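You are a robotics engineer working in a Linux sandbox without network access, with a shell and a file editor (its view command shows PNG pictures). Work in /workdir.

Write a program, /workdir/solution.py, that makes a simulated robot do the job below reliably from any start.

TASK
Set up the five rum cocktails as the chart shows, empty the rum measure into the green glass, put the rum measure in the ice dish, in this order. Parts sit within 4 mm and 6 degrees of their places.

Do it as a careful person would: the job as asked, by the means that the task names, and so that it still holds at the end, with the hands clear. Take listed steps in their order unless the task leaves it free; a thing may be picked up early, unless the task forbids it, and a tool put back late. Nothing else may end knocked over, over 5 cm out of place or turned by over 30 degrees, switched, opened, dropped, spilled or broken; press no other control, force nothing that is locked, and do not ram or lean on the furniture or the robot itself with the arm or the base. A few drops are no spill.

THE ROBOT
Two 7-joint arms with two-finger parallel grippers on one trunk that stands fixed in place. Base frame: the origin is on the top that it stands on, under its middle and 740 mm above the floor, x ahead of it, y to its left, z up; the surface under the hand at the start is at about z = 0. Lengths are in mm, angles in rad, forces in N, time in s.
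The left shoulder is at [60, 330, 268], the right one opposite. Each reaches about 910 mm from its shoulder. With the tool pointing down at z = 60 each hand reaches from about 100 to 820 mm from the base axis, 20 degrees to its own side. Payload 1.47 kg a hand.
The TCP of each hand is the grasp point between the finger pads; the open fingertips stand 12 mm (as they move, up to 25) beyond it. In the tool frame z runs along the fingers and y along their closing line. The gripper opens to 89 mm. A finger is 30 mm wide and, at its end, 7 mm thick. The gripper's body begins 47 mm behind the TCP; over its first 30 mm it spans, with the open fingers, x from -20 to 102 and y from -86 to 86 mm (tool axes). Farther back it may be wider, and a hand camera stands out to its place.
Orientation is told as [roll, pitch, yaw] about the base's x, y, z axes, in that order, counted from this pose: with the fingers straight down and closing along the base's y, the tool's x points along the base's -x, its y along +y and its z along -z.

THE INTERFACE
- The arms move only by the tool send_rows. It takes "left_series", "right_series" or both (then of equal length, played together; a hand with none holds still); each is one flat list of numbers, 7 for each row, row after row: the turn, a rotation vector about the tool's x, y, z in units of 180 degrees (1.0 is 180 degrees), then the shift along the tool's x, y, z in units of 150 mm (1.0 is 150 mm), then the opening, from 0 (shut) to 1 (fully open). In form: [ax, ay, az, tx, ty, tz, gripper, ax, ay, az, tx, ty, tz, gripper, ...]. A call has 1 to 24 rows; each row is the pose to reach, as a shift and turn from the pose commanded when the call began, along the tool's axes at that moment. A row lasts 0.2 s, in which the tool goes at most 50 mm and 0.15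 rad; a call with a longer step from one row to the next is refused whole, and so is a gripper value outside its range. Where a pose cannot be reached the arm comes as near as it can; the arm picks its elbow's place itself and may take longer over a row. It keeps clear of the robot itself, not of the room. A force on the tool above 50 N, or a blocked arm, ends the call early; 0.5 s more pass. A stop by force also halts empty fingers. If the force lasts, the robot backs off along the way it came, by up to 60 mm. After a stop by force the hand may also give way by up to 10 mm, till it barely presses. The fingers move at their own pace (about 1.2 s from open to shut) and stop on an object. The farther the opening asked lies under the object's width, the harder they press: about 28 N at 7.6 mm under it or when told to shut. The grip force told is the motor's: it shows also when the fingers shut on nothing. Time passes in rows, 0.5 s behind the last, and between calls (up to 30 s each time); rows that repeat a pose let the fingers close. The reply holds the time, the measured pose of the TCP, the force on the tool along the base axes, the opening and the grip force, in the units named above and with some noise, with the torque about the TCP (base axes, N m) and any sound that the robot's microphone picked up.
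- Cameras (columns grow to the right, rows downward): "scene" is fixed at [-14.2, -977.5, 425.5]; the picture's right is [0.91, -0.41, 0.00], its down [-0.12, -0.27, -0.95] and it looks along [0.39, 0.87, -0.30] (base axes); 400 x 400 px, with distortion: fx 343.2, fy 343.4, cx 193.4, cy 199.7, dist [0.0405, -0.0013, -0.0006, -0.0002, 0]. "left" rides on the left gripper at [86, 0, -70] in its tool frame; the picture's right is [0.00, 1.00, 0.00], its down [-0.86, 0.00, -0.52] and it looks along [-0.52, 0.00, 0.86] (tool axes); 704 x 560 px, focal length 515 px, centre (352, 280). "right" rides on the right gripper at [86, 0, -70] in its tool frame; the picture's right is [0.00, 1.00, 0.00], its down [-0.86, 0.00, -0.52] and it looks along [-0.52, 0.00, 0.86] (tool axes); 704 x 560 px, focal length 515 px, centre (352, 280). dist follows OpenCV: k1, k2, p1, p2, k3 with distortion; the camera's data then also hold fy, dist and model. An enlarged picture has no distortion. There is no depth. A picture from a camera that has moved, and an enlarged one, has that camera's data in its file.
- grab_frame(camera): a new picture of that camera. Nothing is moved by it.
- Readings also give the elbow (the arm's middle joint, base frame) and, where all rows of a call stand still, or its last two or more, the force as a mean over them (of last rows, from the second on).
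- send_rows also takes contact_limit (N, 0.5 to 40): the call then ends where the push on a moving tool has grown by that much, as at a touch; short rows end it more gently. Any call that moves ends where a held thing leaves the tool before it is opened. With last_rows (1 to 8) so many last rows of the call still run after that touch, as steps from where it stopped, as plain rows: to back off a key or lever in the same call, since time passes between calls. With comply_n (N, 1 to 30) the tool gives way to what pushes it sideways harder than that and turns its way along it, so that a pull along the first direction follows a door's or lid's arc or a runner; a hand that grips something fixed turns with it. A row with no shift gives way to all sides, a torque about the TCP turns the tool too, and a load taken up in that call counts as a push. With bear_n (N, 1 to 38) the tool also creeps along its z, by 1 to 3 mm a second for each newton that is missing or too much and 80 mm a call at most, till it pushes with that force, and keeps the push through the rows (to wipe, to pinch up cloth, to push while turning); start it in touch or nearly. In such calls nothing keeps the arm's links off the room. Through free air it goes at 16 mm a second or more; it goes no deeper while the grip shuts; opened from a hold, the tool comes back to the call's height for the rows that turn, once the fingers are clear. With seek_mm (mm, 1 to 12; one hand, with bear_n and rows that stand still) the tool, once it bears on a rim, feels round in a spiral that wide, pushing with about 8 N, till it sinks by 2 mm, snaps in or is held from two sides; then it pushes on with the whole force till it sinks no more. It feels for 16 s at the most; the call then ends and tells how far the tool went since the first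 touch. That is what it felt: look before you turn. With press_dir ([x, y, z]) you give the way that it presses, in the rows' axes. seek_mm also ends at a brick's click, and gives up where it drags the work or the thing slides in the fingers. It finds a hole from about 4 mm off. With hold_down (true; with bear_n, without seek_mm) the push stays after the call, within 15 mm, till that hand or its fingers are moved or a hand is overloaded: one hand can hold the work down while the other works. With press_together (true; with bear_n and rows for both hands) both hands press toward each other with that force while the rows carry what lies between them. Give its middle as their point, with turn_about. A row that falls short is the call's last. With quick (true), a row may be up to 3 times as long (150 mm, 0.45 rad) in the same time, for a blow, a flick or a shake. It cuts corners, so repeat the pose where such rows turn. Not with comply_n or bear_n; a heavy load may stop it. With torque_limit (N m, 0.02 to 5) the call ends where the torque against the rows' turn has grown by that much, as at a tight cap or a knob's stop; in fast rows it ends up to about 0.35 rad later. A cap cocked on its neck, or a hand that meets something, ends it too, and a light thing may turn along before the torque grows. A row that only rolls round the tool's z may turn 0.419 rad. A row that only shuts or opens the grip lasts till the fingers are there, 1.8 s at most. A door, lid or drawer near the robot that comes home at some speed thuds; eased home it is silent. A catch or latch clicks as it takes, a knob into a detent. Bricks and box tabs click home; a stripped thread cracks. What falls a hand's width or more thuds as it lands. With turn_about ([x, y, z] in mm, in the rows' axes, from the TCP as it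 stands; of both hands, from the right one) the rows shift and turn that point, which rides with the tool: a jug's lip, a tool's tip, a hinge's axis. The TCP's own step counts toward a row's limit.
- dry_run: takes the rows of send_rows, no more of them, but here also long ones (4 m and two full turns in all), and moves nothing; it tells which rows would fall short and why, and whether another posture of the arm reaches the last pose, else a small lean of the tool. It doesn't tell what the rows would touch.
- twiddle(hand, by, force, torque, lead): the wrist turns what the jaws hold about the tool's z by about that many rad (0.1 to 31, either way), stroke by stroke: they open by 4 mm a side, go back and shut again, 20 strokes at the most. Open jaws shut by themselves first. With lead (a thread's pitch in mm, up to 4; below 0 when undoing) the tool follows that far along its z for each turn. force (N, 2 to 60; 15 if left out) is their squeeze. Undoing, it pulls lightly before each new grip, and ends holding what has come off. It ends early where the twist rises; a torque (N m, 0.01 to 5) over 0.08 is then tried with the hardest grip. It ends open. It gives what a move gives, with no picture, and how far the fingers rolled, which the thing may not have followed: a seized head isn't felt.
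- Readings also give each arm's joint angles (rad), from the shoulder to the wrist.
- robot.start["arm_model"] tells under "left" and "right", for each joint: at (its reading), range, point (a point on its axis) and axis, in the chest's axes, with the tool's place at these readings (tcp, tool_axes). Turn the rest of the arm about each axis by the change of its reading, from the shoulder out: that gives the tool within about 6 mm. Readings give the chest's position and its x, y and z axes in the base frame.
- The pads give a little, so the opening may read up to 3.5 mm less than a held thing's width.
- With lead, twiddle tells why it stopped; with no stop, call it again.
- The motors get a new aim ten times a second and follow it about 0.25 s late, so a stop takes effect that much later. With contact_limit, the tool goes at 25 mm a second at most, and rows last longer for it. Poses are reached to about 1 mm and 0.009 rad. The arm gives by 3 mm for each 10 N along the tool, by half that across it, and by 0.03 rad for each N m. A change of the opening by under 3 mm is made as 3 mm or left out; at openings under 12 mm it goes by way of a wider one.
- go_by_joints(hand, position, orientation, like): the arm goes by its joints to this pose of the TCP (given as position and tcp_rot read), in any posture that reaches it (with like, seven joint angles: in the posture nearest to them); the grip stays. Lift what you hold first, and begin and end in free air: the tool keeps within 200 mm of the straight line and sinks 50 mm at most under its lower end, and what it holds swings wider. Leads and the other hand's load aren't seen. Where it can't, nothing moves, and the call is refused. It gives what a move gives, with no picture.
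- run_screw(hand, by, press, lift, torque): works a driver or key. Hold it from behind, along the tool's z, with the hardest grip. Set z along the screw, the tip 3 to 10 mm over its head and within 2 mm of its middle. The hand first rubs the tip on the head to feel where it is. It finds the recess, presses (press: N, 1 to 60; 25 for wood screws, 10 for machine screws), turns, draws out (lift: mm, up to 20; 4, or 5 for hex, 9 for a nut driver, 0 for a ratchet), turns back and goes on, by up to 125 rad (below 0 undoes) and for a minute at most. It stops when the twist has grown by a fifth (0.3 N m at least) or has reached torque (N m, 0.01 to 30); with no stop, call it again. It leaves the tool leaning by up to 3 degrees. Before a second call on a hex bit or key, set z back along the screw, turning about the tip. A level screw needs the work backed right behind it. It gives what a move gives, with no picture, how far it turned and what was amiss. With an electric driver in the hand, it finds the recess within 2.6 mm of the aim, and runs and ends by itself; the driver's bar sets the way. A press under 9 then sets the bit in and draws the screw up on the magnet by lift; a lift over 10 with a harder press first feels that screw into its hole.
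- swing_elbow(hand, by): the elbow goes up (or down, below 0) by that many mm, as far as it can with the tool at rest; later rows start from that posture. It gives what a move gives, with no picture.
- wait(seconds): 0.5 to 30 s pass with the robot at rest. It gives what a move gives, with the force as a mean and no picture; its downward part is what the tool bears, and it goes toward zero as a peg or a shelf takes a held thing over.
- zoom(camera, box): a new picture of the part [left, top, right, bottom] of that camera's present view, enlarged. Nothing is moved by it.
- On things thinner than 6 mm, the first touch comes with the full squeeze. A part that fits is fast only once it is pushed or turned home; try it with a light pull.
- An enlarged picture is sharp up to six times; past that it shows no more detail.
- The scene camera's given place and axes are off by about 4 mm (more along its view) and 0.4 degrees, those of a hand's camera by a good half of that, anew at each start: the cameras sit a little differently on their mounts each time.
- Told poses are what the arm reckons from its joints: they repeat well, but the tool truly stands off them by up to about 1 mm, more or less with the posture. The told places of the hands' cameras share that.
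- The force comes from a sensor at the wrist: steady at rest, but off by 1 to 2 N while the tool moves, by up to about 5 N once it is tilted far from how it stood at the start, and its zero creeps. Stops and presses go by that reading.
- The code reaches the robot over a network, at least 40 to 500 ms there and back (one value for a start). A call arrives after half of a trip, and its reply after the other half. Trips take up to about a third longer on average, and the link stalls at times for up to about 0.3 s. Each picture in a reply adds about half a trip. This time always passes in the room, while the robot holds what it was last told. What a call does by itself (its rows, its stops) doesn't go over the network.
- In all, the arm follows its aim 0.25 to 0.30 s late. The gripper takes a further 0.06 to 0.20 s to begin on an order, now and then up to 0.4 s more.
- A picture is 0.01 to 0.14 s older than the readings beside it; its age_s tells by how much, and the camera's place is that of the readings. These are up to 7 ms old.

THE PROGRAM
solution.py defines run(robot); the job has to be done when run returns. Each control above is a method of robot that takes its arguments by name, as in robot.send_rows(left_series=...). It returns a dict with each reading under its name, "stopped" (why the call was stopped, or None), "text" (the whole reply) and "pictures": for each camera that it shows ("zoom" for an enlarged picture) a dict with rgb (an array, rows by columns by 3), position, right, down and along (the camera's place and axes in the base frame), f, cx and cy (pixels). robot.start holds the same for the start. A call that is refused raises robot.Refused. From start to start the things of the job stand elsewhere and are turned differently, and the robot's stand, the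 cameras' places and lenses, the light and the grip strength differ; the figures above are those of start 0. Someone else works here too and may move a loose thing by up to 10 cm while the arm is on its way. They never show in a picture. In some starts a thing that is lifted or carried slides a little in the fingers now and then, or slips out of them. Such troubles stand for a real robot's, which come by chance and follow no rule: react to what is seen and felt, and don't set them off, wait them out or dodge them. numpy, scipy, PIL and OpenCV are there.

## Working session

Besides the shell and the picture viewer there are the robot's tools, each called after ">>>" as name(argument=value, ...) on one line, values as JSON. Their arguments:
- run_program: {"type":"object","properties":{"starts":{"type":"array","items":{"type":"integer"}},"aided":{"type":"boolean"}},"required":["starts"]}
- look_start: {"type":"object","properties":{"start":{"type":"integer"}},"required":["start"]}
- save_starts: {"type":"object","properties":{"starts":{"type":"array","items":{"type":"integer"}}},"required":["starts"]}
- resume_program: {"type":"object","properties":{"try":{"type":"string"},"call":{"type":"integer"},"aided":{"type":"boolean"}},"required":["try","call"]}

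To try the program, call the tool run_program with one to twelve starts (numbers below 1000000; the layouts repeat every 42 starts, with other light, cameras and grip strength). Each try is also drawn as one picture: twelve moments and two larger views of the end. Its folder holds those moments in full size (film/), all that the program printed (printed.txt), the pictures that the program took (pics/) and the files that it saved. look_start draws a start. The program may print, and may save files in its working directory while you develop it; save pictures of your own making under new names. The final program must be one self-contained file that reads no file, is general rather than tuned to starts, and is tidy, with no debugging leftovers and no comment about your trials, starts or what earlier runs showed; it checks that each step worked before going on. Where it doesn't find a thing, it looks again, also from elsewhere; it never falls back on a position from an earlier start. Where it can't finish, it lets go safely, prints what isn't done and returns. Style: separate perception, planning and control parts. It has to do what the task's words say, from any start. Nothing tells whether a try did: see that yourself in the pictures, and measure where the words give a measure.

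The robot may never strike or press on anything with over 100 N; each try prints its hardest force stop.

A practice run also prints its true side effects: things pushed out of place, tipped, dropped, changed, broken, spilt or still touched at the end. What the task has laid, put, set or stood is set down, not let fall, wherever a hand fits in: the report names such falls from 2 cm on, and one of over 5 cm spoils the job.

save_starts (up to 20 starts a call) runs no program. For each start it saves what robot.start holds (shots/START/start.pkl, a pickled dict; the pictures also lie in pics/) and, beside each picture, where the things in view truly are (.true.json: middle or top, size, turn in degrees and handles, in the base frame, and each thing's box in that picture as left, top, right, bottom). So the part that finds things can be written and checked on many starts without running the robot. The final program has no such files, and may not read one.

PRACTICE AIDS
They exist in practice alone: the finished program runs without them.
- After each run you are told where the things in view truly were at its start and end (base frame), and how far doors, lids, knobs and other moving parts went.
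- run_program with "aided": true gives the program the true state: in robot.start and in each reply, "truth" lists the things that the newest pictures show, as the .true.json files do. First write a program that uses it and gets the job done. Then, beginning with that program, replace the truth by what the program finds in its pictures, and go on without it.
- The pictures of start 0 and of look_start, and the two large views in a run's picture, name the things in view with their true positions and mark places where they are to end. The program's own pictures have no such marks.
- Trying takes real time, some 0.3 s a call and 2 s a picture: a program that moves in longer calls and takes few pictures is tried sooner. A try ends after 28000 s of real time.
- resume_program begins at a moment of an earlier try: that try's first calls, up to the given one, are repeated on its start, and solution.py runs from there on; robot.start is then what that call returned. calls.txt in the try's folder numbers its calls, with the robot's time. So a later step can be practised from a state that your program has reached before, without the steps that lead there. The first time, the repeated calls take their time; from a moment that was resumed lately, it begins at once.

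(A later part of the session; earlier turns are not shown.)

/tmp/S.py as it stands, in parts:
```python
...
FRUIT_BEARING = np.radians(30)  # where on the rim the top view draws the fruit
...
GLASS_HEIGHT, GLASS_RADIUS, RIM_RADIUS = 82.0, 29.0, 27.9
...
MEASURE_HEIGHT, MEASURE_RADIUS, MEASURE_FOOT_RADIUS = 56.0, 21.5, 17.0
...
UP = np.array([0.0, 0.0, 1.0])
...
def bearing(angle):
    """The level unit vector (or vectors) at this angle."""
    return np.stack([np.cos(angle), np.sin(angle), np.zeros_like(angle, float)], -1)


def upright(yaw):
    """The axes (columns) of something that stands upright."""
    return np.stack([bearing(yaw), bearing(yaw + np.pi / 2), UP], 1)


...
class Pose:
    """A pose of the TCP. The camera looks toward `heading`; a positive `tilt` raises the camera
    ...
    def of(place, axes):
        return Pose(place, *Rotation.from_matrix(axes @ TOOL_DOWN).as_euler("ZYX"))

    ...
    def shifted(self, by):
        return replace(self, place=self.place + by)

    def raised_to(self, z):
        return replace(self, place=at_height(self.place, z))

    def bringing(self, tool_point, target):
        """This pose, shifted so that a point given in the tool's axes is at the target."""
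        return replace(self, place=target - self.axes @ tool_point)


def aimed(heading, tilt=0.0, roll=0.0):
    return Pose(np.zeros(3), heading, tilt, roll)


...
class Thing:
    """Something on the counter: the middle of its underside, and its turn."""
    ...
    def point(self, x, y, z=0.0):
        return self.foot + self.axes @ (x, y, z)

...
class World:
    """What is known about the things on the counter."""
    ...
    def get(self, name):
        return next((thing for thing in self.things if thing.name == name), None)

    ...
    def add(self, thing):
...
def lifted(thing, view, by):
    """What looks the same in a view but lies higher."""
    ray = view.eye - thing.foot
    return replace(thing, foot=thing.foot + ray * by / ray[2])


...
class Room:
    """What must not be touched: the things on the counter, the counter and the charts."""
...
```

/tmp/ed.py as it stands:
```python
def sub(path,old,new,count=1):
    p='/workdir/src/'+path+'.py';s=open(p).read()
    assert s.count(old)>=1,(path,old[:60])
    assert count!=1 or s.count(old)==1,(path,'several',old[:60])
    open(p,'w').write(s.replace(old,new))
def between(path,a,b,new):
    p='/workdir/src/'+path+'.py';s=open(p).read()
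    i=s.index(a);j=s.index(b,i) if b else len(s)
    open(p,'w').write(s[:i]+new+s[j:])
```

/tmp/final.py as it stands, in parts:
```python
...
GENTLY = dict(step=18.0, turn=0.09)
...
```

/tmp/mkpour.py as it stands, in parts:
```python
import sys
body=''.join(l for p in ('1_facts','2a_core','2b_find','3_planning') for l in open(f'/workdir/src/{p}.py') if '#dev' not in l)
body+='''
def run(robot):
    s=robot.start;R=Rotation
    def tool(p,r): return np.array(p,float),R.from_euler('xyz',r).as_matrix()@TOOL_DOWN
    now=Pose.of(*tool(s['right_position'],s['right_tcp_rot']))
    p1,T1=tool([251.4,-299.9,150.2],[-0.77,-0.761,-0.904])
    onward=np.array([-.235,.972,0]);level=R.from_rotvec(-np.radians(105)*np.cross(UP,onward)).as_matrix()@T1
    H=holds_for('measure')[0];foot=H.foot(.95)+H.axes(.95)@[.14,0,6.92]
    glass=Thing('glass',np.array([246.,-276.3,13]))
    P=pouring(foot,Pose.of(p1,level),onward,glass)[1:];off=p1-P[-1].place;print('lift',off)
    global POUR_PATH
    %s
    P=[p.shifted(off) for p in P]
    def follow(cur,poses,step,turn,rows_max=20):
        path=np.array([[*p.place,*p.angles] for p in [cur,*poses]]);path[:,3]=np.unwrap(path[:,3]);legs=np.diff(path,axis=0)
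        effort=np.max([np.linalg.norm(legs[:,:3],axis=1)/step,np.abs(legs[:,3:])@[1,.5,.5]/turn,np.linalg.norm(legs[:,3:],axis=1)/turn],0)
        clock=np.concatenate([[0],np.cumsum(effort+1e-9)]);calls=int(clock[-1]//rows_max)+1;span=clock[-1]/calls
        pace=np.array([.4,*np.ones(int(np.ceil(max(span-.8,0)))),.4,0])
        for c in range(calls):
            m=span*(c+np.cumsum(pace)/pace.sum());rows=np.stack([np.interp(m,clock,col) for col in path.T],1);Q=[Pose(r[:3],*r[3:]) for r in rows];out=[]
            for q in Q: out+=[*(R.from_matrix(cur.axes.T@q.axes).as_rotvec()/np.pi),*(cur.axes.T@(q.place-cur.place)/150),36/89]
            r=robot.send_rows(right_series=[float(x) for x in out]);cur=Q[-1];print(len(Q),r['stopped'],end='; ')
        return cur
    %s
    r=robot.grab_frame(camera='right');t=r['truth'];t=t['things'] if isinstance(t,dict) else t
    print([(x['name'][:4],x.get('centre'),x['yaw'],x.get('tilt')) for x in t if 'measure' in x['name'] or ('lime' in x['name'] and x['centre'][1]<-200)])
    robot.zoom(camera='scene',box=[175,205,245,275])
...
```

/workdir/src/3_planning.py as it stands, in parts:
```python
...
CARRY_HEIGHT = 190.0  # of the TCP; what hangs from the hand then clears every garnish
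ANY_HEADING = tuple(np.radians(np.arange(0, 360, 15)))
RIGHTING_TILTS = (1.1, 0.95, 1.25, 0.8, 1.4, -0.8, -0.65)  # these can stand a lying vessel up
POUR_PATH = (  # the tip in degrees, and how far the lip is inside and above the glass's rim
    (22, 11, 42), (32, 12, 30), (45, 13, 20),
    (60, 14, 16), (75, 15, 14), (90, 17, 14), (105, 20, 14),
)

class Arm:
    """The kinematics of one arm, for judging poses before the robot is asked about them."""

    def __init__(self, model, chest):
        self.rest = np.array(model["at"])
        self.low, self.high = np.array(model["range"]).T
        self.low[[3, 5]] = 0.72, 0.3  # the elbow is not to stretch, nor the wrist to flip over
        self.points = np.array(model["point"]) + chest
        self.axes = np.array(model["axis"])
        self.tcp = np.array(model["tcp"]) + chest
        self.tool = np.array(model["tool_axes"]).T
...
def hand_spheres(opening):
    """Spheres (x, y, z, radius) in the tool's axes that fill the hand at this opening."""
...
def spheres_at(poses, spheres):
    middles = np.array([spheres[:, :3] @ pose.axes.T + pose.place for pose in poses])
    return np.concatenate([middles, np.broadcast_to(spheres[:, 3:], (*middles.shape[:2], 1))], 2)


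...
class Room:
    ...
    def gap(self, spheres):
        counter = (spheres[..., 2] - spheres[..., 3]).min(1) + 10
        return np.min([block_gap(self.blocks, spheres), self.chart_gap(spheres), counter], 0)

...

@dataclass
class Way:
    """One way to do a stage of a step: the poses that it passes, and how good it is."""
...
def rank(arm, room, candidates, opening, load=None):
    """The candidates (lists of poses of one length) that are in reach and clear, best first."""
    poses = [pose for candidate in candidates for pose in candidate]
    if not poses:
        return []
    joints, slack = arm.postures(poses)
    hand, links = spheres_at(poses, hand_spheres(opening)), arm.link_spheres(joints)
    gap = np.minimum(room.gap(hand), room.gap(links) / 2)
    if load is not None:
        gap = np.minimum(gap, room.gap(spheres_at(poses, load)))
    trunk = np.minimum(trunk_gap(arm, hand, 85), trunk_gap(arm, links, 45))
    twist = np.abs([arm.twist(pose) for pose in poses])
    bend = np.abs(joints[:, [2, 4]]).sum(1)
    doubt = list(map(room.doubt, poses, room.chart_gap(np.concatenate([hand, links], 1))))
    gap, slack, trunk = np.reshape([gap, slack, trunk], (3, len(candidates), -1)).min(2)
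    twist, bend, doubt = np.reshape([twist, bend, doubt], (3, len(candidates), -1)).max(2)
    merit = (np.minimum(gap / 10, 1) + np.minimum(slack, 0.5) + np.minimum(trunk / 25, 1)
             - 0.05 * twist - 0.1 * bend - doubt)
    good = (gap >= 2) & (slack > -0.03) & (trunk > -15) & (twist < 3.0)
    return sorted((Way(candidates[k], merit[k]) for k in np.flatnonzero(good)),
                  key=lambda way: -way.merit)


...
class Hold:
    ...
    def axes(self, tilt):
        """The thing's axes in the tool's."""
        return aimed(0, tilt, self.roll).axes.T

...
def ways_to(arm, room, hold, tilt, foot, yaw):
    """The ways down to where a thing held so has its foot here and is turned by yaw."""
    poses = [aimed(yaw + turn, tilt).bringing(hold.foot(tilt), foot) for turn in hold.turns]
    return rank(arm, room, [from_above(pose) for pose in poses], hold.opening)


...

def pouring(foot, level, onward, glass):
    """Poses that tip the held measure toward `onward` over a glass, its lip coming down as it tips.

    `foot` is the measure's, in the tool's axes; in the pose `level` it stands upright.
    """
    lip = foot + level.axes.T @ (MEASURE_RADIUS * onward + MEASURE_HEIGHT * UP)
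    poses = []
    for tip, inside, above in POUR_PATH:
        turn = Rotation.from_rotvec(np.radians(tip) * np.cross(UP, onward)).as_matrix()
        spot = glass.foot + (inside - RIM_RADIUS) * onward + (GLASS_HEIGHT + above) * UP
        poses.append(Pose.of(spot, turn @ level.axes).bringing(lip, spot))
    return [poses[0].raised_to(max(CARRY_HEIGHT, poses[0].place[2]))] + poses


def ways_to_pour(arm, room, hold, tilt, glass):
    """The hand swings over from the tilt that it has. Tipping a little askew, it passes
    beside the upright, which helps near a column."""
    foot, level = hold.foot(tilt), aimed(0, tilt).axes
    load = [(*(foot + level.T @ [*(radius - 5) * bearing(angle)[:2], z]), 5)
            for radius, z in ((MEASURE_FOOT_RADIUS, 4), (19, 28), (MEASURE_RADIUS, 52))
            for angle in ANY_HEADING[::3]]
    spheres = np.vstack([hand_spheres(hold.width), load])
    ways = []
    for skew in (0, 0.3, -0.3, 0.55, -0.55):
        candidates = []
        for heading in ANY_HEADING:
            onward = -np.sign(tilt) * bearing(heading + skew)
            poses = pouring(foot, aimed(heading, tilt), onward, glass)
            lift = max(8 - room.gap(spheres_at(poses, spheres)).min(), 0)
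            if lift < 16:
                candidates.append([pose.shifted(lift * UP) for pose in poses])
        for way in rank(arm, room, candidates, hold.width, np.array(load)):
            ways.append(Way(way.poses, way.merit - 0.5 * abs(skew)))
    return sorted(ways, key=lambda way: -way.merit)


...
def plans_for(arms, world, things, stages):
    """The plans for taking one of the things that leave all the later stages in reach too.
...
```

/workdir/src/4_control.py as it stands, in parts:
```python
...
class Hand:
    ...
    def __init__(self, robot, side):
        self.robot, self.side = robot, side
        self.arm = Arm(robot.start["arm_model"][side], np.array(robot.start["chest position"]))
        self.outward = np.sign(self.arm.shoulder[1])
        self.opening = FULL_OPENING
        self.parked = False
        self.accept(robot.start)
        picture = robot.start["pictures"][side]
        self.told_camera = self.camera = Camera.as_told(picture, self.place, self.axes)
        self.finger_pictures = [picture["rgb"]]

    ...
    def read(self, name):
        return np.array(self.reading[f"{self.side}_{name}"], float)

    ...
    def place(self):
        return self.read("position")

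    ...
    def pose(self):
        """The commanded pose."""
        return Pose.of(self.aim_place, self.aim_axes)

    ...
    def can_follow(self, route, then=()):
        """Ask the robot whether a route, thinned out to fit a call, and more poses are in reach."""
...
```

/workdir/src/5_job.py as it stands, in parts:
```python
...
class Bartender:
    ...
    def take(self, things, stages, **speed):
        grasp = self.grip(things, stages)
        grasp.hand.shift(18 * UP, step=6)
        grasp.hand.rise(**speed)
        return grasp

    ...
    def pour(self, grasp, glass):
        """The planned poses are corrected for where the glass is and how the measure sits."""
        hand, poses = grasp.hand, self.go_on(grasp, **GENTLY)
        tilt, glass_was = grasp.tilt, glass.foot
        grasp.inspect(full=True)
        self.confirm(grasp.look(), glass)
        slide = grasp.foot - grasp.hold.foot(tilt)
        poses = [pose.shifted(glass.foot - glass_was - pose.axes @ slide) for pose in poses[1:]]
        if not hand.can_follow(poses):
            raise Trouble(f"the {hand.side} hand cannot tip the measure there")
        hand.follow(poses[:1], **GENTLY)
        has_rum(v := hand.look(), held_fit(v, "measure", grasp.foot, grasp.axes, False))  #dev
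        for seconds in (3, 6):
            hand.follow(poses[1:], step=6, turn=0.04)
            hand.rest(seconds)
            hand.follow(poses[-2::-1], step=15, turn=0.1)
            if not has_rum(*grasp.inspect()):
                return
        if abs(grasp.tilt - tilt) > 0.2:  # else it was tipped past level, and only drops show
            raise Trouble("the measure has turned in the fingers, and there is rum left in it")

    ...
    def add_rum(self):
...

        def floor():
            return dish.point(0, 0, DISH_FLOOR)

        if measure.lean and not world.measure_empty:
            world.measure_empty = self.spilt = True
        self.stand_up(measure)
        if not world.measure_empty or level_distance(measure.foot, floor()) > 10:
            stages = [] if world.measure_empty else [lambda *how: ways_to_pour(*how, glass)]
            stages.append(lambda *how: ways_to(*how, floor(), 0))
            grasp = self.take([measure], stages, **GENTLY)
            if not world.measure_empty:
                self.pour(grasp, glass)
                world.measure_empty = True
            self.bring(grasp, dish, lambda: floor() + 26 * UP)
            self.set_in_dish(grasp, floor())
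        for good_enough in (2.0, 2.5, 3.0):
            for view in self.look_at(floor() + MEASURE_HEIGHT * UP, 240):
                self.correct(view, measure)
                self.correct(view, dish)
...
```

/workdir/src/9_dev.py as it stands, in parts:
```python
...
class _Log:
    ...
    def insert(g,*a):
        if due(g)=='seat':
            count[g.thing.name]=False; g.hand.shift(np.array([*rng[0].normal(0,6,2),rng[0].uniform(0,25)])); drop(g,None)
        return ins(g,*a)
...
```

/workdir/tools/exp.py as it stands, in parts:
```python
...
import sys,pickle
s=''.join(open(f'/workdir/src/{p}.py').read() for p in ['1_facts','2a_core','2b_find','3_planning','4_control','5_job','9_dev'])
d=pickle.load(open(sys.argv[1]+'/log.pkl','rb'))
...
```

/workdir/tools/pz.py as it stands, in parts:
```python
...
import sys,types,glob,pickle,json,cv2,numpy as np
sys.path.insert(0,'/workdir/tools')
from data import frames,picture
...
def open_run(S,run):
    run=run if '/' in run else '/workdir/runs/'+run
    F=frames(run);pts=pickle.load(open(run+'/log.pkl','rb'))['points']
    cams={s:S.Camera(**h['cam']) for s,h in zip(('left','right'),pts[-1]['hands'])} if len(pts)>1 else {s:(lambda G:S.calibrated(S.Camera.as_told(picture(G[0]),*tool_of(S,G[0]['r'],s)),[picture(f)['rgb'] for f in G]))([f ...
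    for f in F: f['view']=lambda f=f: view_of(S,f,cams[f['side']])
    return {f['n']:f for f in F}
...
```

>>> resume_program(try="057_start412", call=497, aided=true)

```text
start 412: the program ran to its end; ended at 843 s after 8 calls; force stops 0; side effects: fl measure is still touched; picture: runs/064_start412/film.png
truly, at the start (base frame, mm): tasting board middle [292.0, -97.0, 11.0], turned 79.0 degrees; green glass middle [465.0, -158.0, 41.0], turned -127.0 degrees; ice block middle [311.0, 375.0, 20.0], turned -27.0 degrees; lime wheel middle [324.0, -458.0, 27.0], turned -102.0 degrees; blue glass middle [465.0, 85.0, 41.0], turned 161.0 degrees; lime wheel middle [258.0, -443.0, 27.0], turned -102.0 degrees; orange glass middle [447.0, 221.0, 41.0], turned -143.0 degrees; ice block middle [330.0, 433.0, 20.0], turned -13.0 degrees; orange wheel middle [391.0, -472.0, 33.0], turned -102.0 degrees; yellow glass middle [499.0, -348.0, 41.0], turned 118.0 degrees; pineapple wedge middle [291.0, -451.0, 27.0], turned -102.0 degrees; red glass middle [472.0, -28.0, 41.0], turned 1.0 degrees; lemon wheel middle [358.0, -465.0, 30.0], turned -102.0 degrees; rum measure middle [207.0, 264.0, 28.0], turned 171.0 degrees; recipe chart middle [644.0, 122.0, 133.0], turned -92.0 degrees; garnish rack middle [324.0, -458.0, 9.0], turned -102.0 degrees
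truly, at the end (base frame, mm): tasting board middle [292.0, -97.0, 11.0], turned 79.0 degrees; green glass middle [246.0, -276.0, 54.0], turned -112.0 degrees; lime wheel middle [239.0, -250.0, 92.0], turned 109.0 degrees; blue glass middle [263.0, -185.0, 54.0], turned 132.0 degrees; lime wheel middle [254.0, -160.0, 92.0], turned 109.0 degrees; orange glass middle [279.0, -94.0, 54.0], turned -158.0 degrees; orange wheel middle [270.0, -69.0, 92.0], turned 109.0 degrees; red glass middle [313.0, 85.0, 54.0], turned 15.0 degrees; rum measure middle [252.0, -306.0, 149.0], turned -156.0 degrees; dish top [349.0, 395.0, 4.0], turned -18.0 degrees; garnish rack middle [324.0, -458.0, 9.0], turned -102.0 degrees; leaflet middle [658.0, -330.0, 133.0], turned -88.0 degrees
lift [-0.3792222   0.21141828 14.60701341]
21 None; 21 None; [([239.0, -250.0, 92.0], 109.0), ([254.0, -160.0, 92.0], 109.0)]
10 None; 21 None; [('lime', [239.0, -250.0, 92.0], 109.0, 2), ('rum ', [252.0, -306.0, 149.0], -156.0, 98)]
```

```bash
cd /workdir && cat > /tmp/e_pour.py <<'E'
exec(open('/tmp/ed.py').read())
between('3_planning','POUR_PATH = (','\n\nclass Arm','''POUR_PATH = (  # the tip in degrees, how far the lip is short of the glass's middle and over its rim
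    (22, 13, 47), (32, 12, 34), (45, 11, 22), (60, 10, 17), (75, 9, 14), (90, 9, 14), (105, 8, 14),
)
POUR_ASIDE = 9.0  # the stream passes beside the glass's middle, as it would push the fruit
''')
between('3_planning','def pouring(','@dataclass\nclass Plan','''def pouring(foot, level, onward, rim):
    """Poses that tip the held measure toward `onward`, its lip coming down toward a spot `rim`.

    `foot` is the measure's, in the tool's axes; in the pose `level` it stands upright.
    """
    lip = foot + level.axes.T @ (MEASURE_RADIUS * onward + MEASURE_HEIGHT * UP)
    poses = []
    for tip, short, above in POUR_PATH:
        turn = Rotation.from_rotvec(np.radians(tip) * np.cross(UP, onward)).as_matrix()
        spot = rim - short * onward + above * UP
        poses.append(Pose.of(spot, turn @ level.axes).bringing(lip, spot))
    return [poses[0].raised_to(max(CARRY_HEIGHT, poses[0].place[2]))] + poses


def ways_to_pour(arm, room, hold, tilt, glass, to_fruit):
    """The hand swings over from the tilt that it has. Tipping a little askew, it passes
    beside the upright, which helps near a column. It had better not pour toward the fruit."""
    foot, level = hold.foot(tilt), aimed(0, tilt).axes
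    load = [(*(foot + level.T @ [*(radius - 5) * bearing(angle)[:2], z]), 5)
            for radius, z in ((MEASURE_FOOT_RADIUS, 4), (19, 28), (MEASURE_RADIUS, 52))
            for angle in ANY_HEADING[::3]]
    spheres = np.vstack([hand_spheres(hold.width), load])
    candidates, costs = [], {}
    for skew, heading in product((0, 0.3, -0.3, 0.55, -0.55), ANY_HEADING):
        onward = -np.sign(tilt) * bearing(heading + skew)
        left = np.cross(UP, onward)
        rim = glass.foot + GLASS_HEIGHT * UP - np.copysign(POUR_ASIDE, left @ to_fruit) * left
        poses = pouring(foot, aimed(heading, tilt), onward, rim)
        lifts = np.maximum(8 - room.gap(spheres_at(poses, spheres)), 0)
        if lifts.max() < 16:
            candidates.append([pose.shifted(lift * UP) for pose, lift in zip(poses, lifts)])
            costs[id(candidates[-1])] = 0.5 * abs(skew) + 0.3 * max(onward @ to_fruit, 0) ** 4
            DEBUG[id(candidates[-1])] = skew, round(np.degrees(np.arctan2(left @ to_fruit, onward @ to_fruit))), lifts.round()  #dev
    ways = [Way(way.poses, way.merit - costs[id(way.poses)])
            for way in rank(arm, room, candidates, hold.width, np.array(load))]
    return sorted(ways, key=lambda way: -way.merit)
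DEBUG = {}  #dev


''')
sub('5_job','''            stages = [] if world.measure_empty else [lambda *how: ways_to_pour(*how, glass)]
            stages.append(lambda *how: ways_to(*how, floor(), 0))
            grasp = self.take([measure], stages, **GENTLY)
''','''            to_fruit = bearing(world.get("board").yaw + FRUIT_BEARING)
            stages = [lambda *how: ways_to_pour(*how, glass, to_fruit),
                      lambda *how: ways_to(*how, floor(), 0)]
            grasp = self.take([measure], stages[1:] if world.measure_empty else stages, **GENTLY)
''')
E
python3 /tmp/e_pour.py; grep -n "class Way" -B1 -A8 src/3_planning.py; cat > /tmp/pourplan.py <<'E'
import sys;sys.path.insert(0,'/workdir/tools')
from pz import *
import time
S=load('1_facts','2a_core','2b_find','3_planning')
O=types.ModuleType('O');sys.modules['O']=O;exec(''.join(open(f'/workdir/src_bak11/{p}.py').read() for p in ('1_facts','2a_core','2b_find','3_planning')),O.__dict__)
seen=set()
for run in sorted(glob.glob('/workdir/runs/0[345]*_start*'))[::-1]:
    st=int(run.split('start')[-1])
    try: d=pickle.load(open(run+'/log.pkl','rb'))
    except Exception: continue
    p=[p for p in d.get('points',[]) if p['key'][0]=='add_rum']
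    if not p or st%42 in seen or 'arm_model' not in d['start']: continue
    out=[]
    try:
      for M in (O,S):
        w=M.World();w.things=[M.Thing(**t) for t in p[0]['things']];arms=[M.Arm(d['start']['arm_model'][s],np.array(d['start']['chest position'])) for s in('left','right')]
        g=w.get('green glass');tf=M.bearing(w.get('board').yaw+M.FRUIT_BEARING);dish=w.get('dish');t=time.time()
        P=M.plans_for(arms,w,[w.get('measure')],[lambda *h:M.ways_to_pour(*h,g,*([tf] if M is S else [])),lambda *h:M.ways_to(*h,dish.point(0,0,4),0)])
        P.sort(key=lambda p:-p.merit);out.append(f'{len(P)} {P[0].merit:.2f} {P[0].ways[1][0].merit:.2f} t{P[0].tilt}')
    except Exception as x: print(st,repr(x));continue
    seen.add(st%42);k=S.DEBUG[id(P[0].ways[1][0].poses)];print(st,' | '.join(out),k[0],k[1],k[2].astype(int)[1:])
print(len(seen))
E
python3 /tmp/pourplan.py
```

```text
148-@dataclass
149:class Way:
150-    """One way to do a stage of a step: the poses that it passes, and how good it is."""
151-
152-    poses: list
153-    merit: float = 0.0
154-
155-
156-def rank(arm, room, candidates, opening, load=None):
157-    """The candidates (lists of poses of one length) that are in reach and clear, best first."""
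412 10 1.80 1.80 t0.95 | 9 1.43 1.43 t0.95 -0.55 36 [ 0  4 10 13 11  7  8]
407 IndexError('list index out of range')
405 IndexError('list index out of range')
404 IndexError('list index out of range')
400 IndexError('list index out of range')
327 10 2.01 2.01 t0.95 | 10 1.92 1.92 t0.95 0 -30 [0 0 4 5 4 0 0]
326 10 2.06 2.06 t0.95 | 10 2.07 2.07 t0.95 0 -63 [0 0 4 5 4 0 2]
325 10 1.70 1.70 t0.95 | 10 1.23 1.23 t0.95 -0.55 2 [ 0  4 10 13 11  7  7]
324 5 1.74 1.89 t-0.8 | 5 1.86 2.01 t-0.8 0 105 [0 0 6 6 3 3 5]
323 5 1.89 1.89 t0.95 | 5 1.63 1.78 t-0.8 0.3 32 [ 0  3 10 12 10  5  0]
322 10 1.79 1.90 t0.95 | 10 1.79 1.84 t0.95 0.3 60 [ 0  2  9 10 10  6  1]
321 10 2.04 2.04 t0.95 | 10 2.01 2.01 t0.95 0 -48 [0 0 4 5 4 0 0]
320 5 1.90 1.90 t0.95 | 5 1.76 1.76 t0.95 0 45 [0 0 4 5 4 0 5]
86 10 1.75 1.90 t-0.8 | 10 1.78 1.93 t-0.8 0.3 56 [ 0  3 10 12 10  5  1]
78 10 1.77 1.94 t0.8 | 10 1.77 1.93 t0.8 0 -63 [0 0 6 6 3 0 2]
50 10 1.72 1.81 t0.95 | 10 1.63 1.63 t0.95 0.3 51 [ 0  2  9 10 10  6  3]
47 10 1.88 2.03 t-0.8 | 10 1.85 2.00 t-0.8 0 -57 [0 0 6 6 3 0 2]
316 6 1.74 1.90 t0.95 | 6 1.74 1.82 t0.95 0.3 55 [ 0  2  9 10 10  6  1]
19 10 1.72 2.08 t0.95 | 10 1.72 2.05 t0.95 0 -45 [0 0 4 5 4 0 1]
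13 10 1.76 1.81 t0.95 | 10 1.47 1.47 t0.95 -0.55 41 [ 0  4 10 13 11  7  7]
101 5 1.82 1.82 t0.95 | 5 1.62 1.62 t0.95 0.3 42 [ 0  2  9 10 10  6  7]
51 5 1.75 1.75 t0.95 | 5 1.51 1.51 t0.95 0.3 53 [ 0  2  9 10 10  6  1]
4 10 1.94 2.09 t0.95 | 10 1.94 2.08 t0.95 0 -47 [0 0 4 5 4 0 0]
39 10 1.78 1.86 t0.95 | 10 1.77 1.77 t0.95 0.3 60 [ 0  2  9 10 10  6  1]
312 5 1.44 1.82 t0.8 | 5 1.56 1.56 t0.95 0.55 -145 [ 2  8 11 13 11  8  9]
105 10 1.71 1.78 t0.95 | 10 1.61 1.61 t0.95 0.3 57 [ 0  2  9 10 10  6  1]
309 10 1.69 1.69 t0.95 | 10 1.14 1.29 t1.1 -0.55 -31 [ 0  9 12 12 12  9  5]
308 10 1.88 1.88 t0.95 | 10 1.98 2.03 t0.95 0 -56 [0 0 4 5 4 0 2]
100 10 1.80 1.95 t0.8 | 10 1.85 2.00 t0.8 0 -46 [0 0 6 6 3 0 1]
62 10 2.07 2.08 t0.95 | 10 2.07 2.15 t0.95 0 154 [0 0 4 5 4 0 0]
54 10 2.07 2.08 t0.95 | 10 2.05 2.05 t0.95 0 -43 [0 0 4 5 4 0 0]
53 5 1.78 1.90 t0.95 | 5 1.60 1.60 t0.95 0 -6 [0 0 4 5 4 0 0]
52 5 1.64 1.79 t1.1 | 5 1.45 1.60 t1.1 0 -54 [0 0 3 3 3 0 1]
49 10 2.06 2.09 t0.95 | 10 2.06 2.08 t0.95 0 -45 [0 0 4 5 4 0 0]
48 5 1.90 1.90 t0.95 | 5 1.81 1.81 t0.95 0 -35 [0 0 4 5 4 0 0]
45 5 1.73 1.73 t0.95 | 5 1.56 1.56 t0.95 0.55 73 [ 0  7 13 13 13  9  5]
43 5 1.83 1.90 t0.95 | 5 1.82 1.82 t0.95 0.3 56 [ 0  2  9 10 10  6  1]
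42 10 1.72 1.72 t0.95 | 10 1.37 1.37 t0.95 -0.55 -28 [ 0  7 13 13 13  9  4]
41 10 1.81 1.81 t0.95 | 10 1.43 1.43 t0.95 -0.55 40 [ 0  4 10 13 11  7  8]
40 10 1.96 2.08 t0.95 | 10 1.96 2.08 t0.95 0 -46 [0 0 4 5 4 0 0]
38 5 1.78 1.78 t0.95 | 5 1.52 1.52 t0.95 0.3 56 [ 0  2  9 10 10  6  1]
37 5 1.87 1.87 t0.95 | 5 1.75 1.75 t0.95 0.3 58 [ 0  2  9 10 10  6  1]
35 IndexError('list index out of range')
24 10 1.75 1.79 t0.95 | 10 1.64 1.64 t0.95 0.3 61 [ 0  2  9 10 10  6  1]
39
```

```bash
cd /workdir && cat > /tmp/e_pour2.py <<'E'
exec(open('/tmp/ed.py').read())
sub('3_planning','''def ways_to_pour(''','''def lifted(room, poses, spheres):
    """The poses, each raised till the spheres are about 8 mm clear of the room."""
    for _ in range(2):
        lifts = np.maximum(8 - room.gap(spheres_at(poses, spheres)), 0)
        poses = [pose.shifted(lift * UP) for pose, lift in zip(poses, lifts)]
    return poses


def ways_to_pour(''')
between('3_planning','    candidates, costs = [], {}','DEBUG = {}','''    ways = []
    for skew, heading in product((0, 0.3, -0.3, 0.55, -0.55), ANY_HEADING):
        onward = -np.sign(tilt) * bearing(heading + skew)
        left = np.cross(UP, onward)
        rim = glass.foot + GLASS_HEIGHT * UP - np.copysign(POUR_ASIDE, left @ to_fruit) * left
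        lowest = pouring(foot, aimed(heading, tilt), onward, rim)
        poses = lifted(room, lowest, spheres)
        if max(pose.place[2] - low.place[2] for pose, low in zip(poses, lowest)) < 18:
            ways.append(Way(poses, -0.5 * abs(skew) - 0.3 * max(onward @ to_fruit, 0) ** 4))
            DEBUG[id(poses)] = skew, round(np.degrees(np.arctan2(left @ to_fruit, onward @ to_fruit))), np.array([p.place[2] - l.place[2] for p, l in zip(poses, lowest)]).round()  #dev
    return rank(arm, room, [way.poses for way in ways], hold.width, np.array(load),
                [way.merit for way in ways])
''')
E
python3 /tmp/e_pour2.py; grep -n "rank(" src/*.py
```

```text
src/3_planning.py:156:def rank(arm, room, candidates, opening, load=None):
src/3_planning.py:255:    return rank(arm, room, [from_above(pose) for pose in poses], hold.opening)
src/3_planning.py:263:    return rank(arm, room, [from_above(pose)], hold.opening)
src/3_planning.py:270:    return rank(arm, room, [[pose] for pose in poses if pose.place[2] > CARRY_HEIGHT], FULL_OPENING)
src/3_planning.py:348:    return rank(arm, room, [way.poses for way in ways], hold.width, np.array(load),
src/9_dev.py:91:                W=rank(g.hand.arm,Room(self.world,[g.thing]),[[p,p.raised_to(110)] for p in P],60)
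```

```bash
cd /workdir && cat > /tmp/e_pour3.py <<'E'
exec(open('/tmp/ed.py').read())
sub('3_planning','def rank(arm, room, candidates, opening, load=None):','def rank(arm, room, candidates, opening, load=None, costs=0.0):')
sub('3_planning','             - 0.05 * twist - 0.1 * bend - doubt)','             - 0.05 * twist - 0.1 * bend - doubt - costs)')
sub('3_planning','''    ways = []
    for skew, heading''','''    candidates, costs = [], []
    for skew, heading''')
sub('3_planning','''            ways.append(Way(poses, -0.5 * abs(skew) - 0.3 * max(onward @ to_fruit, 0) ** 4))
''','''            candidates.append(poses)
            costs.append(0.5 * abs(skew) + 0.3 * max(onward @ to_fruit, 0) ** 4)
''')
sub('3_planning','''    return rank(arm, room, [way.poses for way in ways], hold.width, np.array(load),
                [way.merit for way in ways])
''','''    return rank(arm, room, candidates, hold.width, np.array(load), np.array(costs))
''')
sub('3_planning','''    poses: list
    merit: float = 0.0''','''    poses: list
    merit: float''')
sub('5_job','''        if not hand.can_follow(poses):
''','''        poses = lifted(Room(self.world, [grasp.thing]), poses, hand_spheres(grasp.hold.width))
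        if not hand.can_follow(poses):
''')
E
python3 /tmp/e_pour3.py; grep -n "Way(" src/*.py; sed -i 's/except Exception as x: print(st,repr(x));continue/except Exception as x: print(st,M.__name__,repr(x));continue/' /tmp/pourplan.py; python3 /tmp/pourplan.py
```

```text
src/3_planning.py:175:    return sorted((Way(candidates[k], merit[k]) for k in np.flatnonzero(good)),
src/4_control.py:213:            if self.travel([Way([Pose(place, heading)])], room) and self.go_by_joints(pose, like):
412 10 1.80 1.80 t0.95 | 9 1.60 1.60 t0.95 -0.55 36 [ 0  4 11 13 13  8  8]
407 O IndexError('list index out of range')
405 O IndexError('list index out of range')
404 O IndexError('list index out of range')
400 O IndexError('list index out of range')
327 10 2.01 2.01 t0.95 | 10 1.92 1.92 t0.95 0 -30 [0 0 4 5 4 0 0]
326 10 2.06 2.06 t0.95 | 10 2.07 2.11 t0.95 0 -63 [0 0 4 5 4 0 2]
325 10 1.70 1.70 t0.95 | 10 1.35 1.35 t0.95 -0.55 -13 [ 0  8 13 13 13  9  4]
324 5 1.74 1.89 t-0.8 | 5 1.95 2.10 t-0.8 0 105 [0 0 6 6 4 4 6]
323 5 1.89 1.89 t0.95 | 5 1.70 1.70 t0.95 0.3 47 [ 0  2 10 10 10  6  6]
322 10 1.79 1.90 t0.95 | 10 1.79 1.90 t0.95 0.3 60 [ 0  2 10 10 10  6  1]
321 10 2.04 2.04 t0.95 | 10 2.02 2.02 t0.95 0 -48 [0 0 4 5 4 0 1]
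320 5 1.90 1.90 t0.95 | 5 1.84 1.84 t0.95 0.3 43 [ 0  2 10 10 10  6  7]
86 10 1.75 1.90 t-0.8 | 10 1.85 2.00 t-0.8 0 74 [0 0 6 6 4 1 4]
78 10 1.77 1.94 t0.8 | 10 1.77 1.99 t0.8 0 -63 [0 0 6 6 4 0 3]
50 10 1.72 1.81 t0.95 | 10 1.72 1.73 t0.95 0.55 51 [ 0  8 13 13 13  9  5]
47 10 1.88 2.03 t-0.8 | 10 1.90 2.05 t-0.8 0 -57 [0 0 6 6 4 0 3]
316 6 1.74 1.90 t0.95 | 6 1.74 1.89 t-0.8 0.55 70 [ 0  5 13 15 13  8  7]
19 10 1.72 2.08 t0.95 | 10 1.72 2.07 t0.95 0 -45 [0 0 4 5 4 0 1]
13 10 1.76 1.81 t0.95 | 10 1.65 1.65 t0.95 -0.55 41 [ 0  4 11 13 13  8  7]
101 5 1.82 1.82 t0.95 | 5 1.70 1.70 t0.95 0.3 42 [ 0  2 10 10 10  6  7]
51 5 1.75 1.75 t0.95 | 5 1.61 1.61 t0.95 0.55 54 [ 0  8 13 13 13  9  4]
4 10 1.94 2.09 t0.95 | 10 1.94 2.08 t0.95 0 -47 [0 0 4 5 4 0 0]
39 10 1.78 1.86 t0.95 | 10 1.78 1.85 t0.95 0.3 60 [ 0  2 10 10 10  6  1]
312 5 1.44 1.82 t0.8 | 5 1.72 1.88 t0.95 0.3 -145 [ 6 12 17 16 14 10  9]
105 10 1.71 1.78 t0.95 | 10 1.71 1.71 t0.95 0.55 58 [ 0  8 13 13 13  9  4]
309 10 1.69 1.69 t0.95 | 10 1.29 1.44 t1.1 -0.55 -31 [ 0  9 14 13 12  9  5]
308 10 1.88 1.88 t0.95 | 10 1.98 2.07 t0.95 0 -56 [0 0 4 5 4 0 2]
100 10 1.80 1.95 t0.8 | 10 1.85 2.04 t0.8 0 -61 [0 0 6 6 4 0 3]
62 10 2.07 2.08 t0.95 | 10 2.07 2.15 t0.95 0 154 [0 0 4 5 4 0 0]
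54 10 2.07 2.08 t0.95 | 10 2.06 2.06 t0.95 0 -58 [0 0 4 5 4 0 2]
53 5 1.78 1.90 t0.95 | 5 1.65 1.65 t0.95 0.3 7 [ 0  2 10 10 10  6  6]
52 5 1.64 1.79 t1.1 | 5 1.48 1.63 t1.1 0 -54 [0 0 3 3 3 0 1]
49 10 2.06 2.09 t0.95 | 10 2.06 2.08 t0.95 0 -45 [0 0 4 5 4 0 0]
48 5 1.90 1.90 t0.95 | 5 1.84 1.84 t0.95 0.55 -51 [ 0  4 11 13 13  8  3]
45 5 1.73 1.73 t0.95 | 5 1.69 1.69 t0.95 -0.55 -74 [ 0  8 13 13 13  9  5]
43 5 1.83 1.90 t0.95 | 5 1.83 1.87 t0.95 0.3 56 [ 0  2 10 10 10  6  1]
42 10 1.72 1.72 t0.95 | 10 1.50 1.50 t0.95 -0.55 -28 [ 0  8 13 13 13  9  4]
41 10 1.81 1.81 t0.95 | 10 1.60 1.60 t0.95 -0.55 40 [ 0  4 11 13 13  8  8]
40 10 1.96 2.08 t0.95 | 10 1.96 2.08 t0.95 0 -46 [0 0 4 5 4 0 0]
38 5 1.78 1.78 t0.95 | 5 1.61 1.61 t0.95 0.55 57 [ 0  8 13 13 13  9  4]
37 5 1.87 1.87 t0.95 | 5 1.83 1.83 t0.95 0.55 58 [ 0  8 13 13 13  9  4]
35 O IndexError('list index out of range')
24 10 1.75 1.79 t0.95 | 10 1.74 1.74 t0.95 0.55 62 [ 0  8 13 13 13  9  4]
39
```

```bash
cd /workdir && cat > /tmp/e4.py <<'E'
exec(open('/tmp/ed.py').read())
sub('3_planning','''    poses: list
    merit: float
''','''    poses: list
    merit: float = 0.0
''')
sub('3_planning','0.5 * abs(skew) + 0.3 * max','1.3 * skew**2 + 0.2 * max')
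E
python3 /tmp/e4.py; python3 /tmp/pourplan.py | awk '{print $11,$12}' | tr '\n' ';'; python3 - <<'E'
s=open('/tmp/mkpour.py').read()
a=s.index("    P=pouring(foot");b=s.index("    def follow")
s=s[:a]+'''    err=np.array(%s);left=np.cross(UP,onward)
    w=World();w.things=[glass,Thing('lime',np.array([238.5,-250.5,70.]),np.radians(109))]
    rim=glass.foot+GLASS_HEIGHT*UP+err[2]*left*POUR_ASIDE+err[0]*onward+err[1]*left
    P=lifted(Room(w),pouring(foot,Pose.of(p1,level),onward,rim),hand_spheres(42))[1:]
'''+s[b:]
open('/tmp/mkpour.py','w').write(s)
E
python3 /tmp/mkpour.py "[0,0,-1]" "cur=follow(now,P[:1],18,.09);cur=follow(cur,P[1:],6,.04);robot.wait(seconds=3);cur=follow(cur,P[-2::-1],15,.1)" && python3 -c "import solution"
```

```text
-0.3 -9; ; ; ; ;0 -30;0 -63;-0.55 -13;0 105;0.3 2;0.3 60;0 -48;0.3 43;-0.3 -104;0 -63;0.3 51;0 -57;0.3 55;0 -45;-0.3 41;0.3 42;0.3 53;0 -47;0.3 60;0.3 -145;0.3 57;-0.55 -31;0 -56;0 -61;0 154;0 -43;0.3 7;0 -54;0 -45;0.3 -37;-0.55 -74;0.3 56;-0.55 -28;-0.3 -5;0 -46;0.3 56;0.3 58; ;0.3 61; ;
```

>>> resume_program(try="057_start412", call=496, aided=true)

```text
start 412: the program ran to its end; ended at 837 s after 7 calls; force stops 0; side effects: fl measure is still touched; picture: runs/065_start412/film.png
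truly, at the start (base frame, mm): tasting board middle [292.0, -97.0, 11.0], turned 79.0 degrees; green glass middle [465.0, -158.0, 41.0], turned -127.0 degrees; ice block middle [311.0, 375.0, 20.0], turned -27.0 degrees; lime wheel middle [324.0, -458.0, 27.0], turned -102.0 degrees; blue glass middle [465.0, 85.0, 41.0], turned 161.0 degrees; lime wheel middle [258.0, -443.0, 27.0], turned -102.0 degrees; orange glass middle [447.0, 221.0, 41.0], turned -143.0 degrees; ice block middle [330.0, 433.0, 20.0], turned -13.0 degrees; orange wheel middle [391.0, -472.0, 33.0], turned -102.0 degrees; yellow glass middle [499.0, -348.0, 41.0], turned 118.0 degrees; pineapple wedge middle [291.0, -451.0, 27.0], turned -102.0 degrees; red glass middle [472.0, -28.0, 41.0], turned 1.0 degrees; lemon wheel middle [358.0, -465.0, 30.0], turned -102.0 degrees; rum measure middle [207.0, 264.0, 28.0], turned 171.0 degrees; recipe chart middle [644.0, 122.0, 133.0], turned -92.0 degrees; garnish rack middle [324.0, -458.0, 9.0], turned -102.0 degrees
truly, at the end (base frame, mm): tasting board middle [292.0, -97.0, 11.0], turned 79.0 degrees; green glass middle [246.0, -276.0, 54.0], turned -112.0 degrees; lime wheel middle [228.0, -255.0, 92.0], turned 133.0 degrees; blue glass middle [263.0, -185.0, 54.0], turned 132.0 degrees; lime wheel middle [254.0, -160.0, 92.0], turned 109.0 degrees; orange glass middle [279.0, -94.0, 54.0], turned -158.0 degrees; ice block middle [263.0, -186.0, 43.0], turned -77.0 degrees; orange wheel middle [270.0, -69.0, 92.0], turned 109.0 degrees; red glass middle [313.0, 85.0, 54.0], turned 15.0 degrees; rum measure middle [262.0, -313.0, 124.0], turned 135.0 degrees; garnish rack middle [324.0, -458.0, 9.0], turned -102.0 degrees; leaflet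 middle [658.0, -330.0, 133.0], turned -88.0 degrees
3 None; 21 None; 21 None; 18 None; [('lime', [228.0, -255.0, 92.0], 133.0, 2), ('rum ', [262.0, -313.0, 124.0], 135.0, 14)]
```

```bash
cd /workdir && python3 - <<'E'
import cv2,glob,numpy as np
ims=[]
for r in ('063','064','065'):
    Z=sorted(glob.glob(f'/workdir/runs/{r}_start412/pics/*zoom.png'))[-1];H=sorted(glob.glob(f'/workdir/runs/{r}_start412/pics/*right.png'))[-1]
    ims.append(np.vstack([cv2.resize(cv2.imread(Z),(500,500),interpolation=cv2.INTER_AREA),cv2.resize(cv2.imread(H),(500,398),interpolation=cv2.INTER_AREA)]))
cv2.imwrite('/tmp/o.png',np.hstack(ims))
E
```

```text
(no output)
```

View /tmp/o.png

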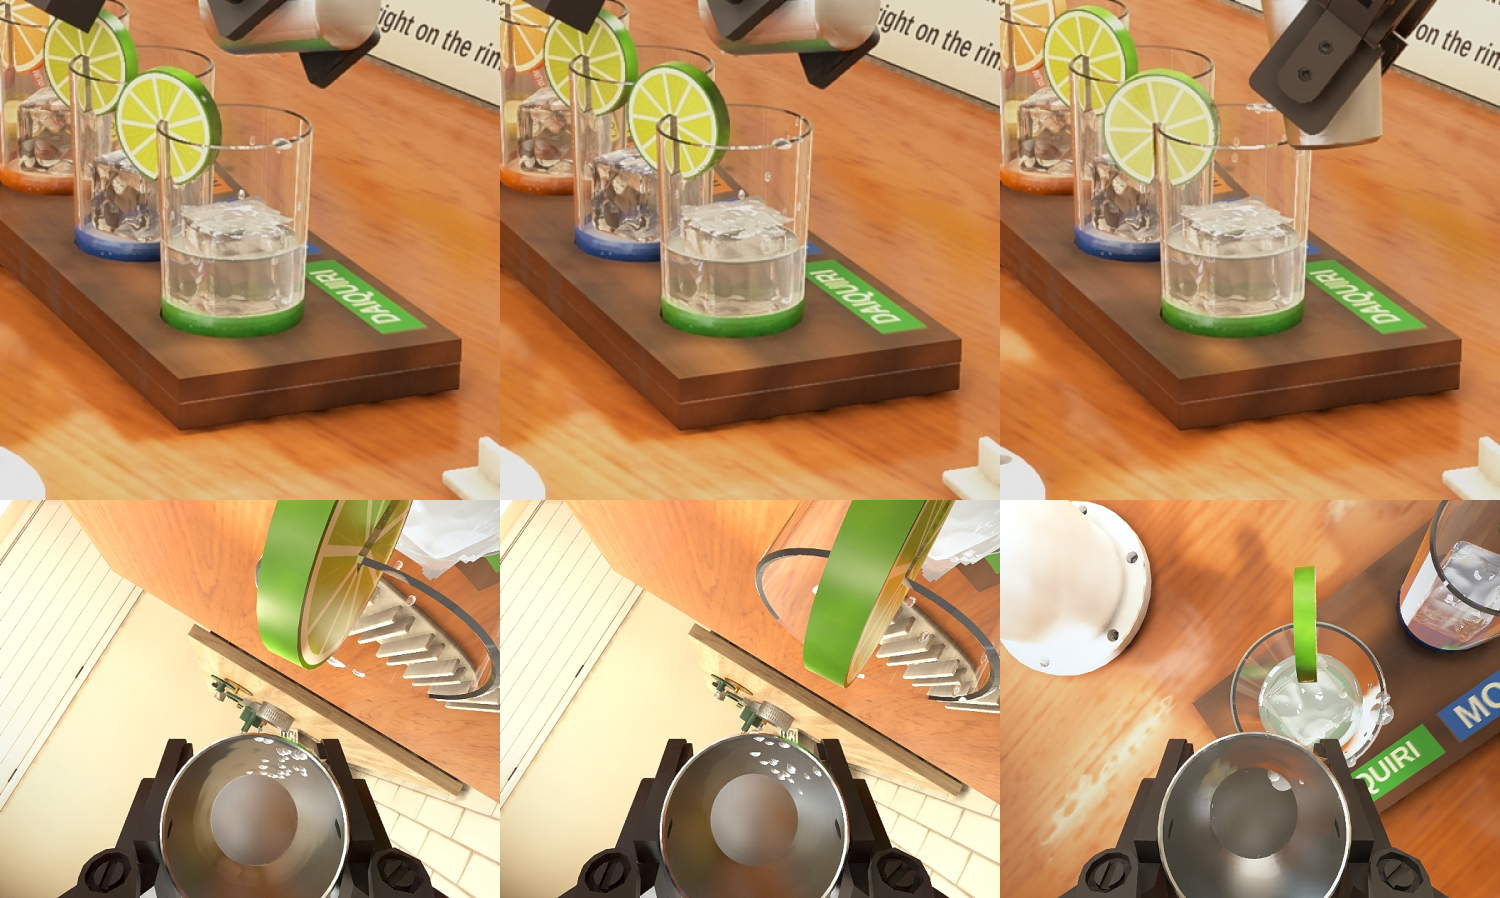

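```bash
cd /workdir && cp /tmp/mkpour.py /tmp/mkpour_new.py && python3 - <<'E'
s=open('/tmp/mkpour.py').read()
s=s.replace("/workdir/src/","/workdir/src_bak11/")
a=s.index("    err=np.array");b=s.index("    def follow")
s=s[:a]+'''    P=pouring(foot,Pose.of(p1,level),onward,glass)[1:];off=p1-P[-1].place
    P=[p.shifted(off+np.array(%s)) for p in P]
    def lime():
        t=robot.grab_frame(camera='right')['truth'];t=t['things'] if isinstance(t,dict) else t;print([(x['centre'],x['yaw']) for x in t if 'lime' in x['name'] and x['centre'][1]<-200])
'''+s[b:]
s=s.replace("print(len(Q),r['stopped'],end='; ')","print(len(Q),np.round(r['right_joint angles'],2),np.round(r['right_position']-cur.place,1))")
open('/tmp/mkpour_old.py','w').write(s)
E
python3 /tmp/mkpour_old.py "[0,0,0]" "print(s['right_joint angles']);cur=follow(now,P[4:],6,.02,8);robot.wait(seconds=2);lime();cur=follow(cur,[P[5],P[4],now,now.shifted(60*UP)],15,.1);r=robot.go_by_joints(hand='right',position=[float(x) for x in cur.place],orientation=s['right_tcp_rot'],like=s['right_joint angles']);cur=follow(cur,[now],15,.1);lime();cur=follow(cur,P[4:],6,.04)" && python3 -c "import solution"
```

```text
(no output)
```

>>> resume_program(try="057_start412", call=497, aided=true)

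```text
start 412: the program ran to its end; ended at 851 s after 14 calls; force stops 0; side effects: fl measure is still touched; something was spilt; picture: runs/066_start412/film.png
truly, at the start (base frame, mm): tasting board middle [292.0, -97.0, 11.0], turned 79.0 degrees; green glass middle [465.0, -158.0, 41.0], turned -127.0 degrees; ice block middle [311.0, 375.0, 20.0], turned -27.0 degrees; lime wheel middle [324.0, -458.0, 27.0], turned -102.0 degrees; blue glass middle [465.0, 85.0, 41.0], turned 161.0 degrees; lime wheel middle [258.0, -443.0, 27.0], turned -102.0 degrees; orange glass middle [447.0, 221.0, 41.0], turned -143.0 degrees; ice block middle [330.0, 433.0, 20.0], turned -13.0 degrees; orange wheel middle [391.0, -472.0, 33.0], turned -102.0 degrees; yellow glass middle [499.0, -348.0, 41.0], turned 118.0 degrees; pineapple wedge middle [291.0, -451.0, 27.0], turned -102.0 degrees; red glass middle [472.0, -28.0, 41.0], turned 1.0 degrees; lemon wheel middle [358.0, -465.0, 30.0], turned -102.0 degrees; rum measure middle [207.0, 264.0, 28.0], turned 171.0 degrees; recipe chart middle [644.0, 122.0, 133.0], turned -92.0 degrees; garnish rack middle [324.0, -458.0, 9.0], turned -102.0 degrees
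truly, at the end (base frame, mm): tasting board middle [292.0, -97.0, 11.0], turned 79.0 degrees; green glass middle [246.0, -276.0, 54.0], turned -112.0 degrees; lime wheel middle [240.0, -249.0, 92.0], turned 109.0 degrees; blue glass middle [263.0, -185.0, 54.0], turned 132.0 degrees; lime wheel middle [254.0, -160.0, 92.0], turned 109.0 degrees; orange glass middle [279.0, -94.0, 54.0], turned -158.0 degrees; orange wheel middle [270.0, -69.0, 92.0], turned 109.0 degrees; red glass middle [313.0, 85.0, 54.0], turned 15.0 degrees; rum measure middle [251.0, -305.0, 148.0], turned -161.0 degrees; dish top [349.0, 395.0, 4.0], turned -18.0 degrees; garnish rack middle [324.0, -458.0, 9.0], turned -102.0 degrees; leaflet middle [658.0, -330.0, 133.0], turned -88.0 degrees
[0.489, -0.445, -0.199, 2.735, -0.274, 1.326, -1.632]
10 [ 0.51 -0.4  -0.11  2.72 -0.32  1.36 -1.49] [ 0.4  0.  -0.3]
10 [ 0.53 -0.34 -0.03  2.69 -0.35  1.41 -1.36] [0.9 0.3 0.3]
10 [ 0.56 -0.27  0.04  2.66 -0.39  1.47 -1.21] [0.5 0.2 0.1]
10 [ 0.58 -0.18  0.1   2.62 -0.42  1.53 -1.09] [0.9 0.2 0.4]
10 [ 0.6  -0.09  0.15  2.57 -0.44  1.6  -0.96] [ 0.6 -0.1  0. ]
[([240.0, -249.0, 92.0], 109.0)]
14 [ 0.5  -0.55 -0.19  2.62 -0.26  1.54 -1.65] [0.4 0.3 0.1]
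7 [ 0.36 -0.44 -0.07  2.74 -0.23  1.31 -1.68] [-0.5 -0.4 -0.5]
[([240.0, -249.0, 92.0], 109.0)]
21 [ 0.46 -0.09  0.29  2.58 -0.44  1.59 -0.97] [ 0.   0.  -0.1]
[('lime', [240.0, -249.0, 92.0], 109.0, 2), ('rum ', [251.0, -305.0, 148.0], -161.0, 96)]
```

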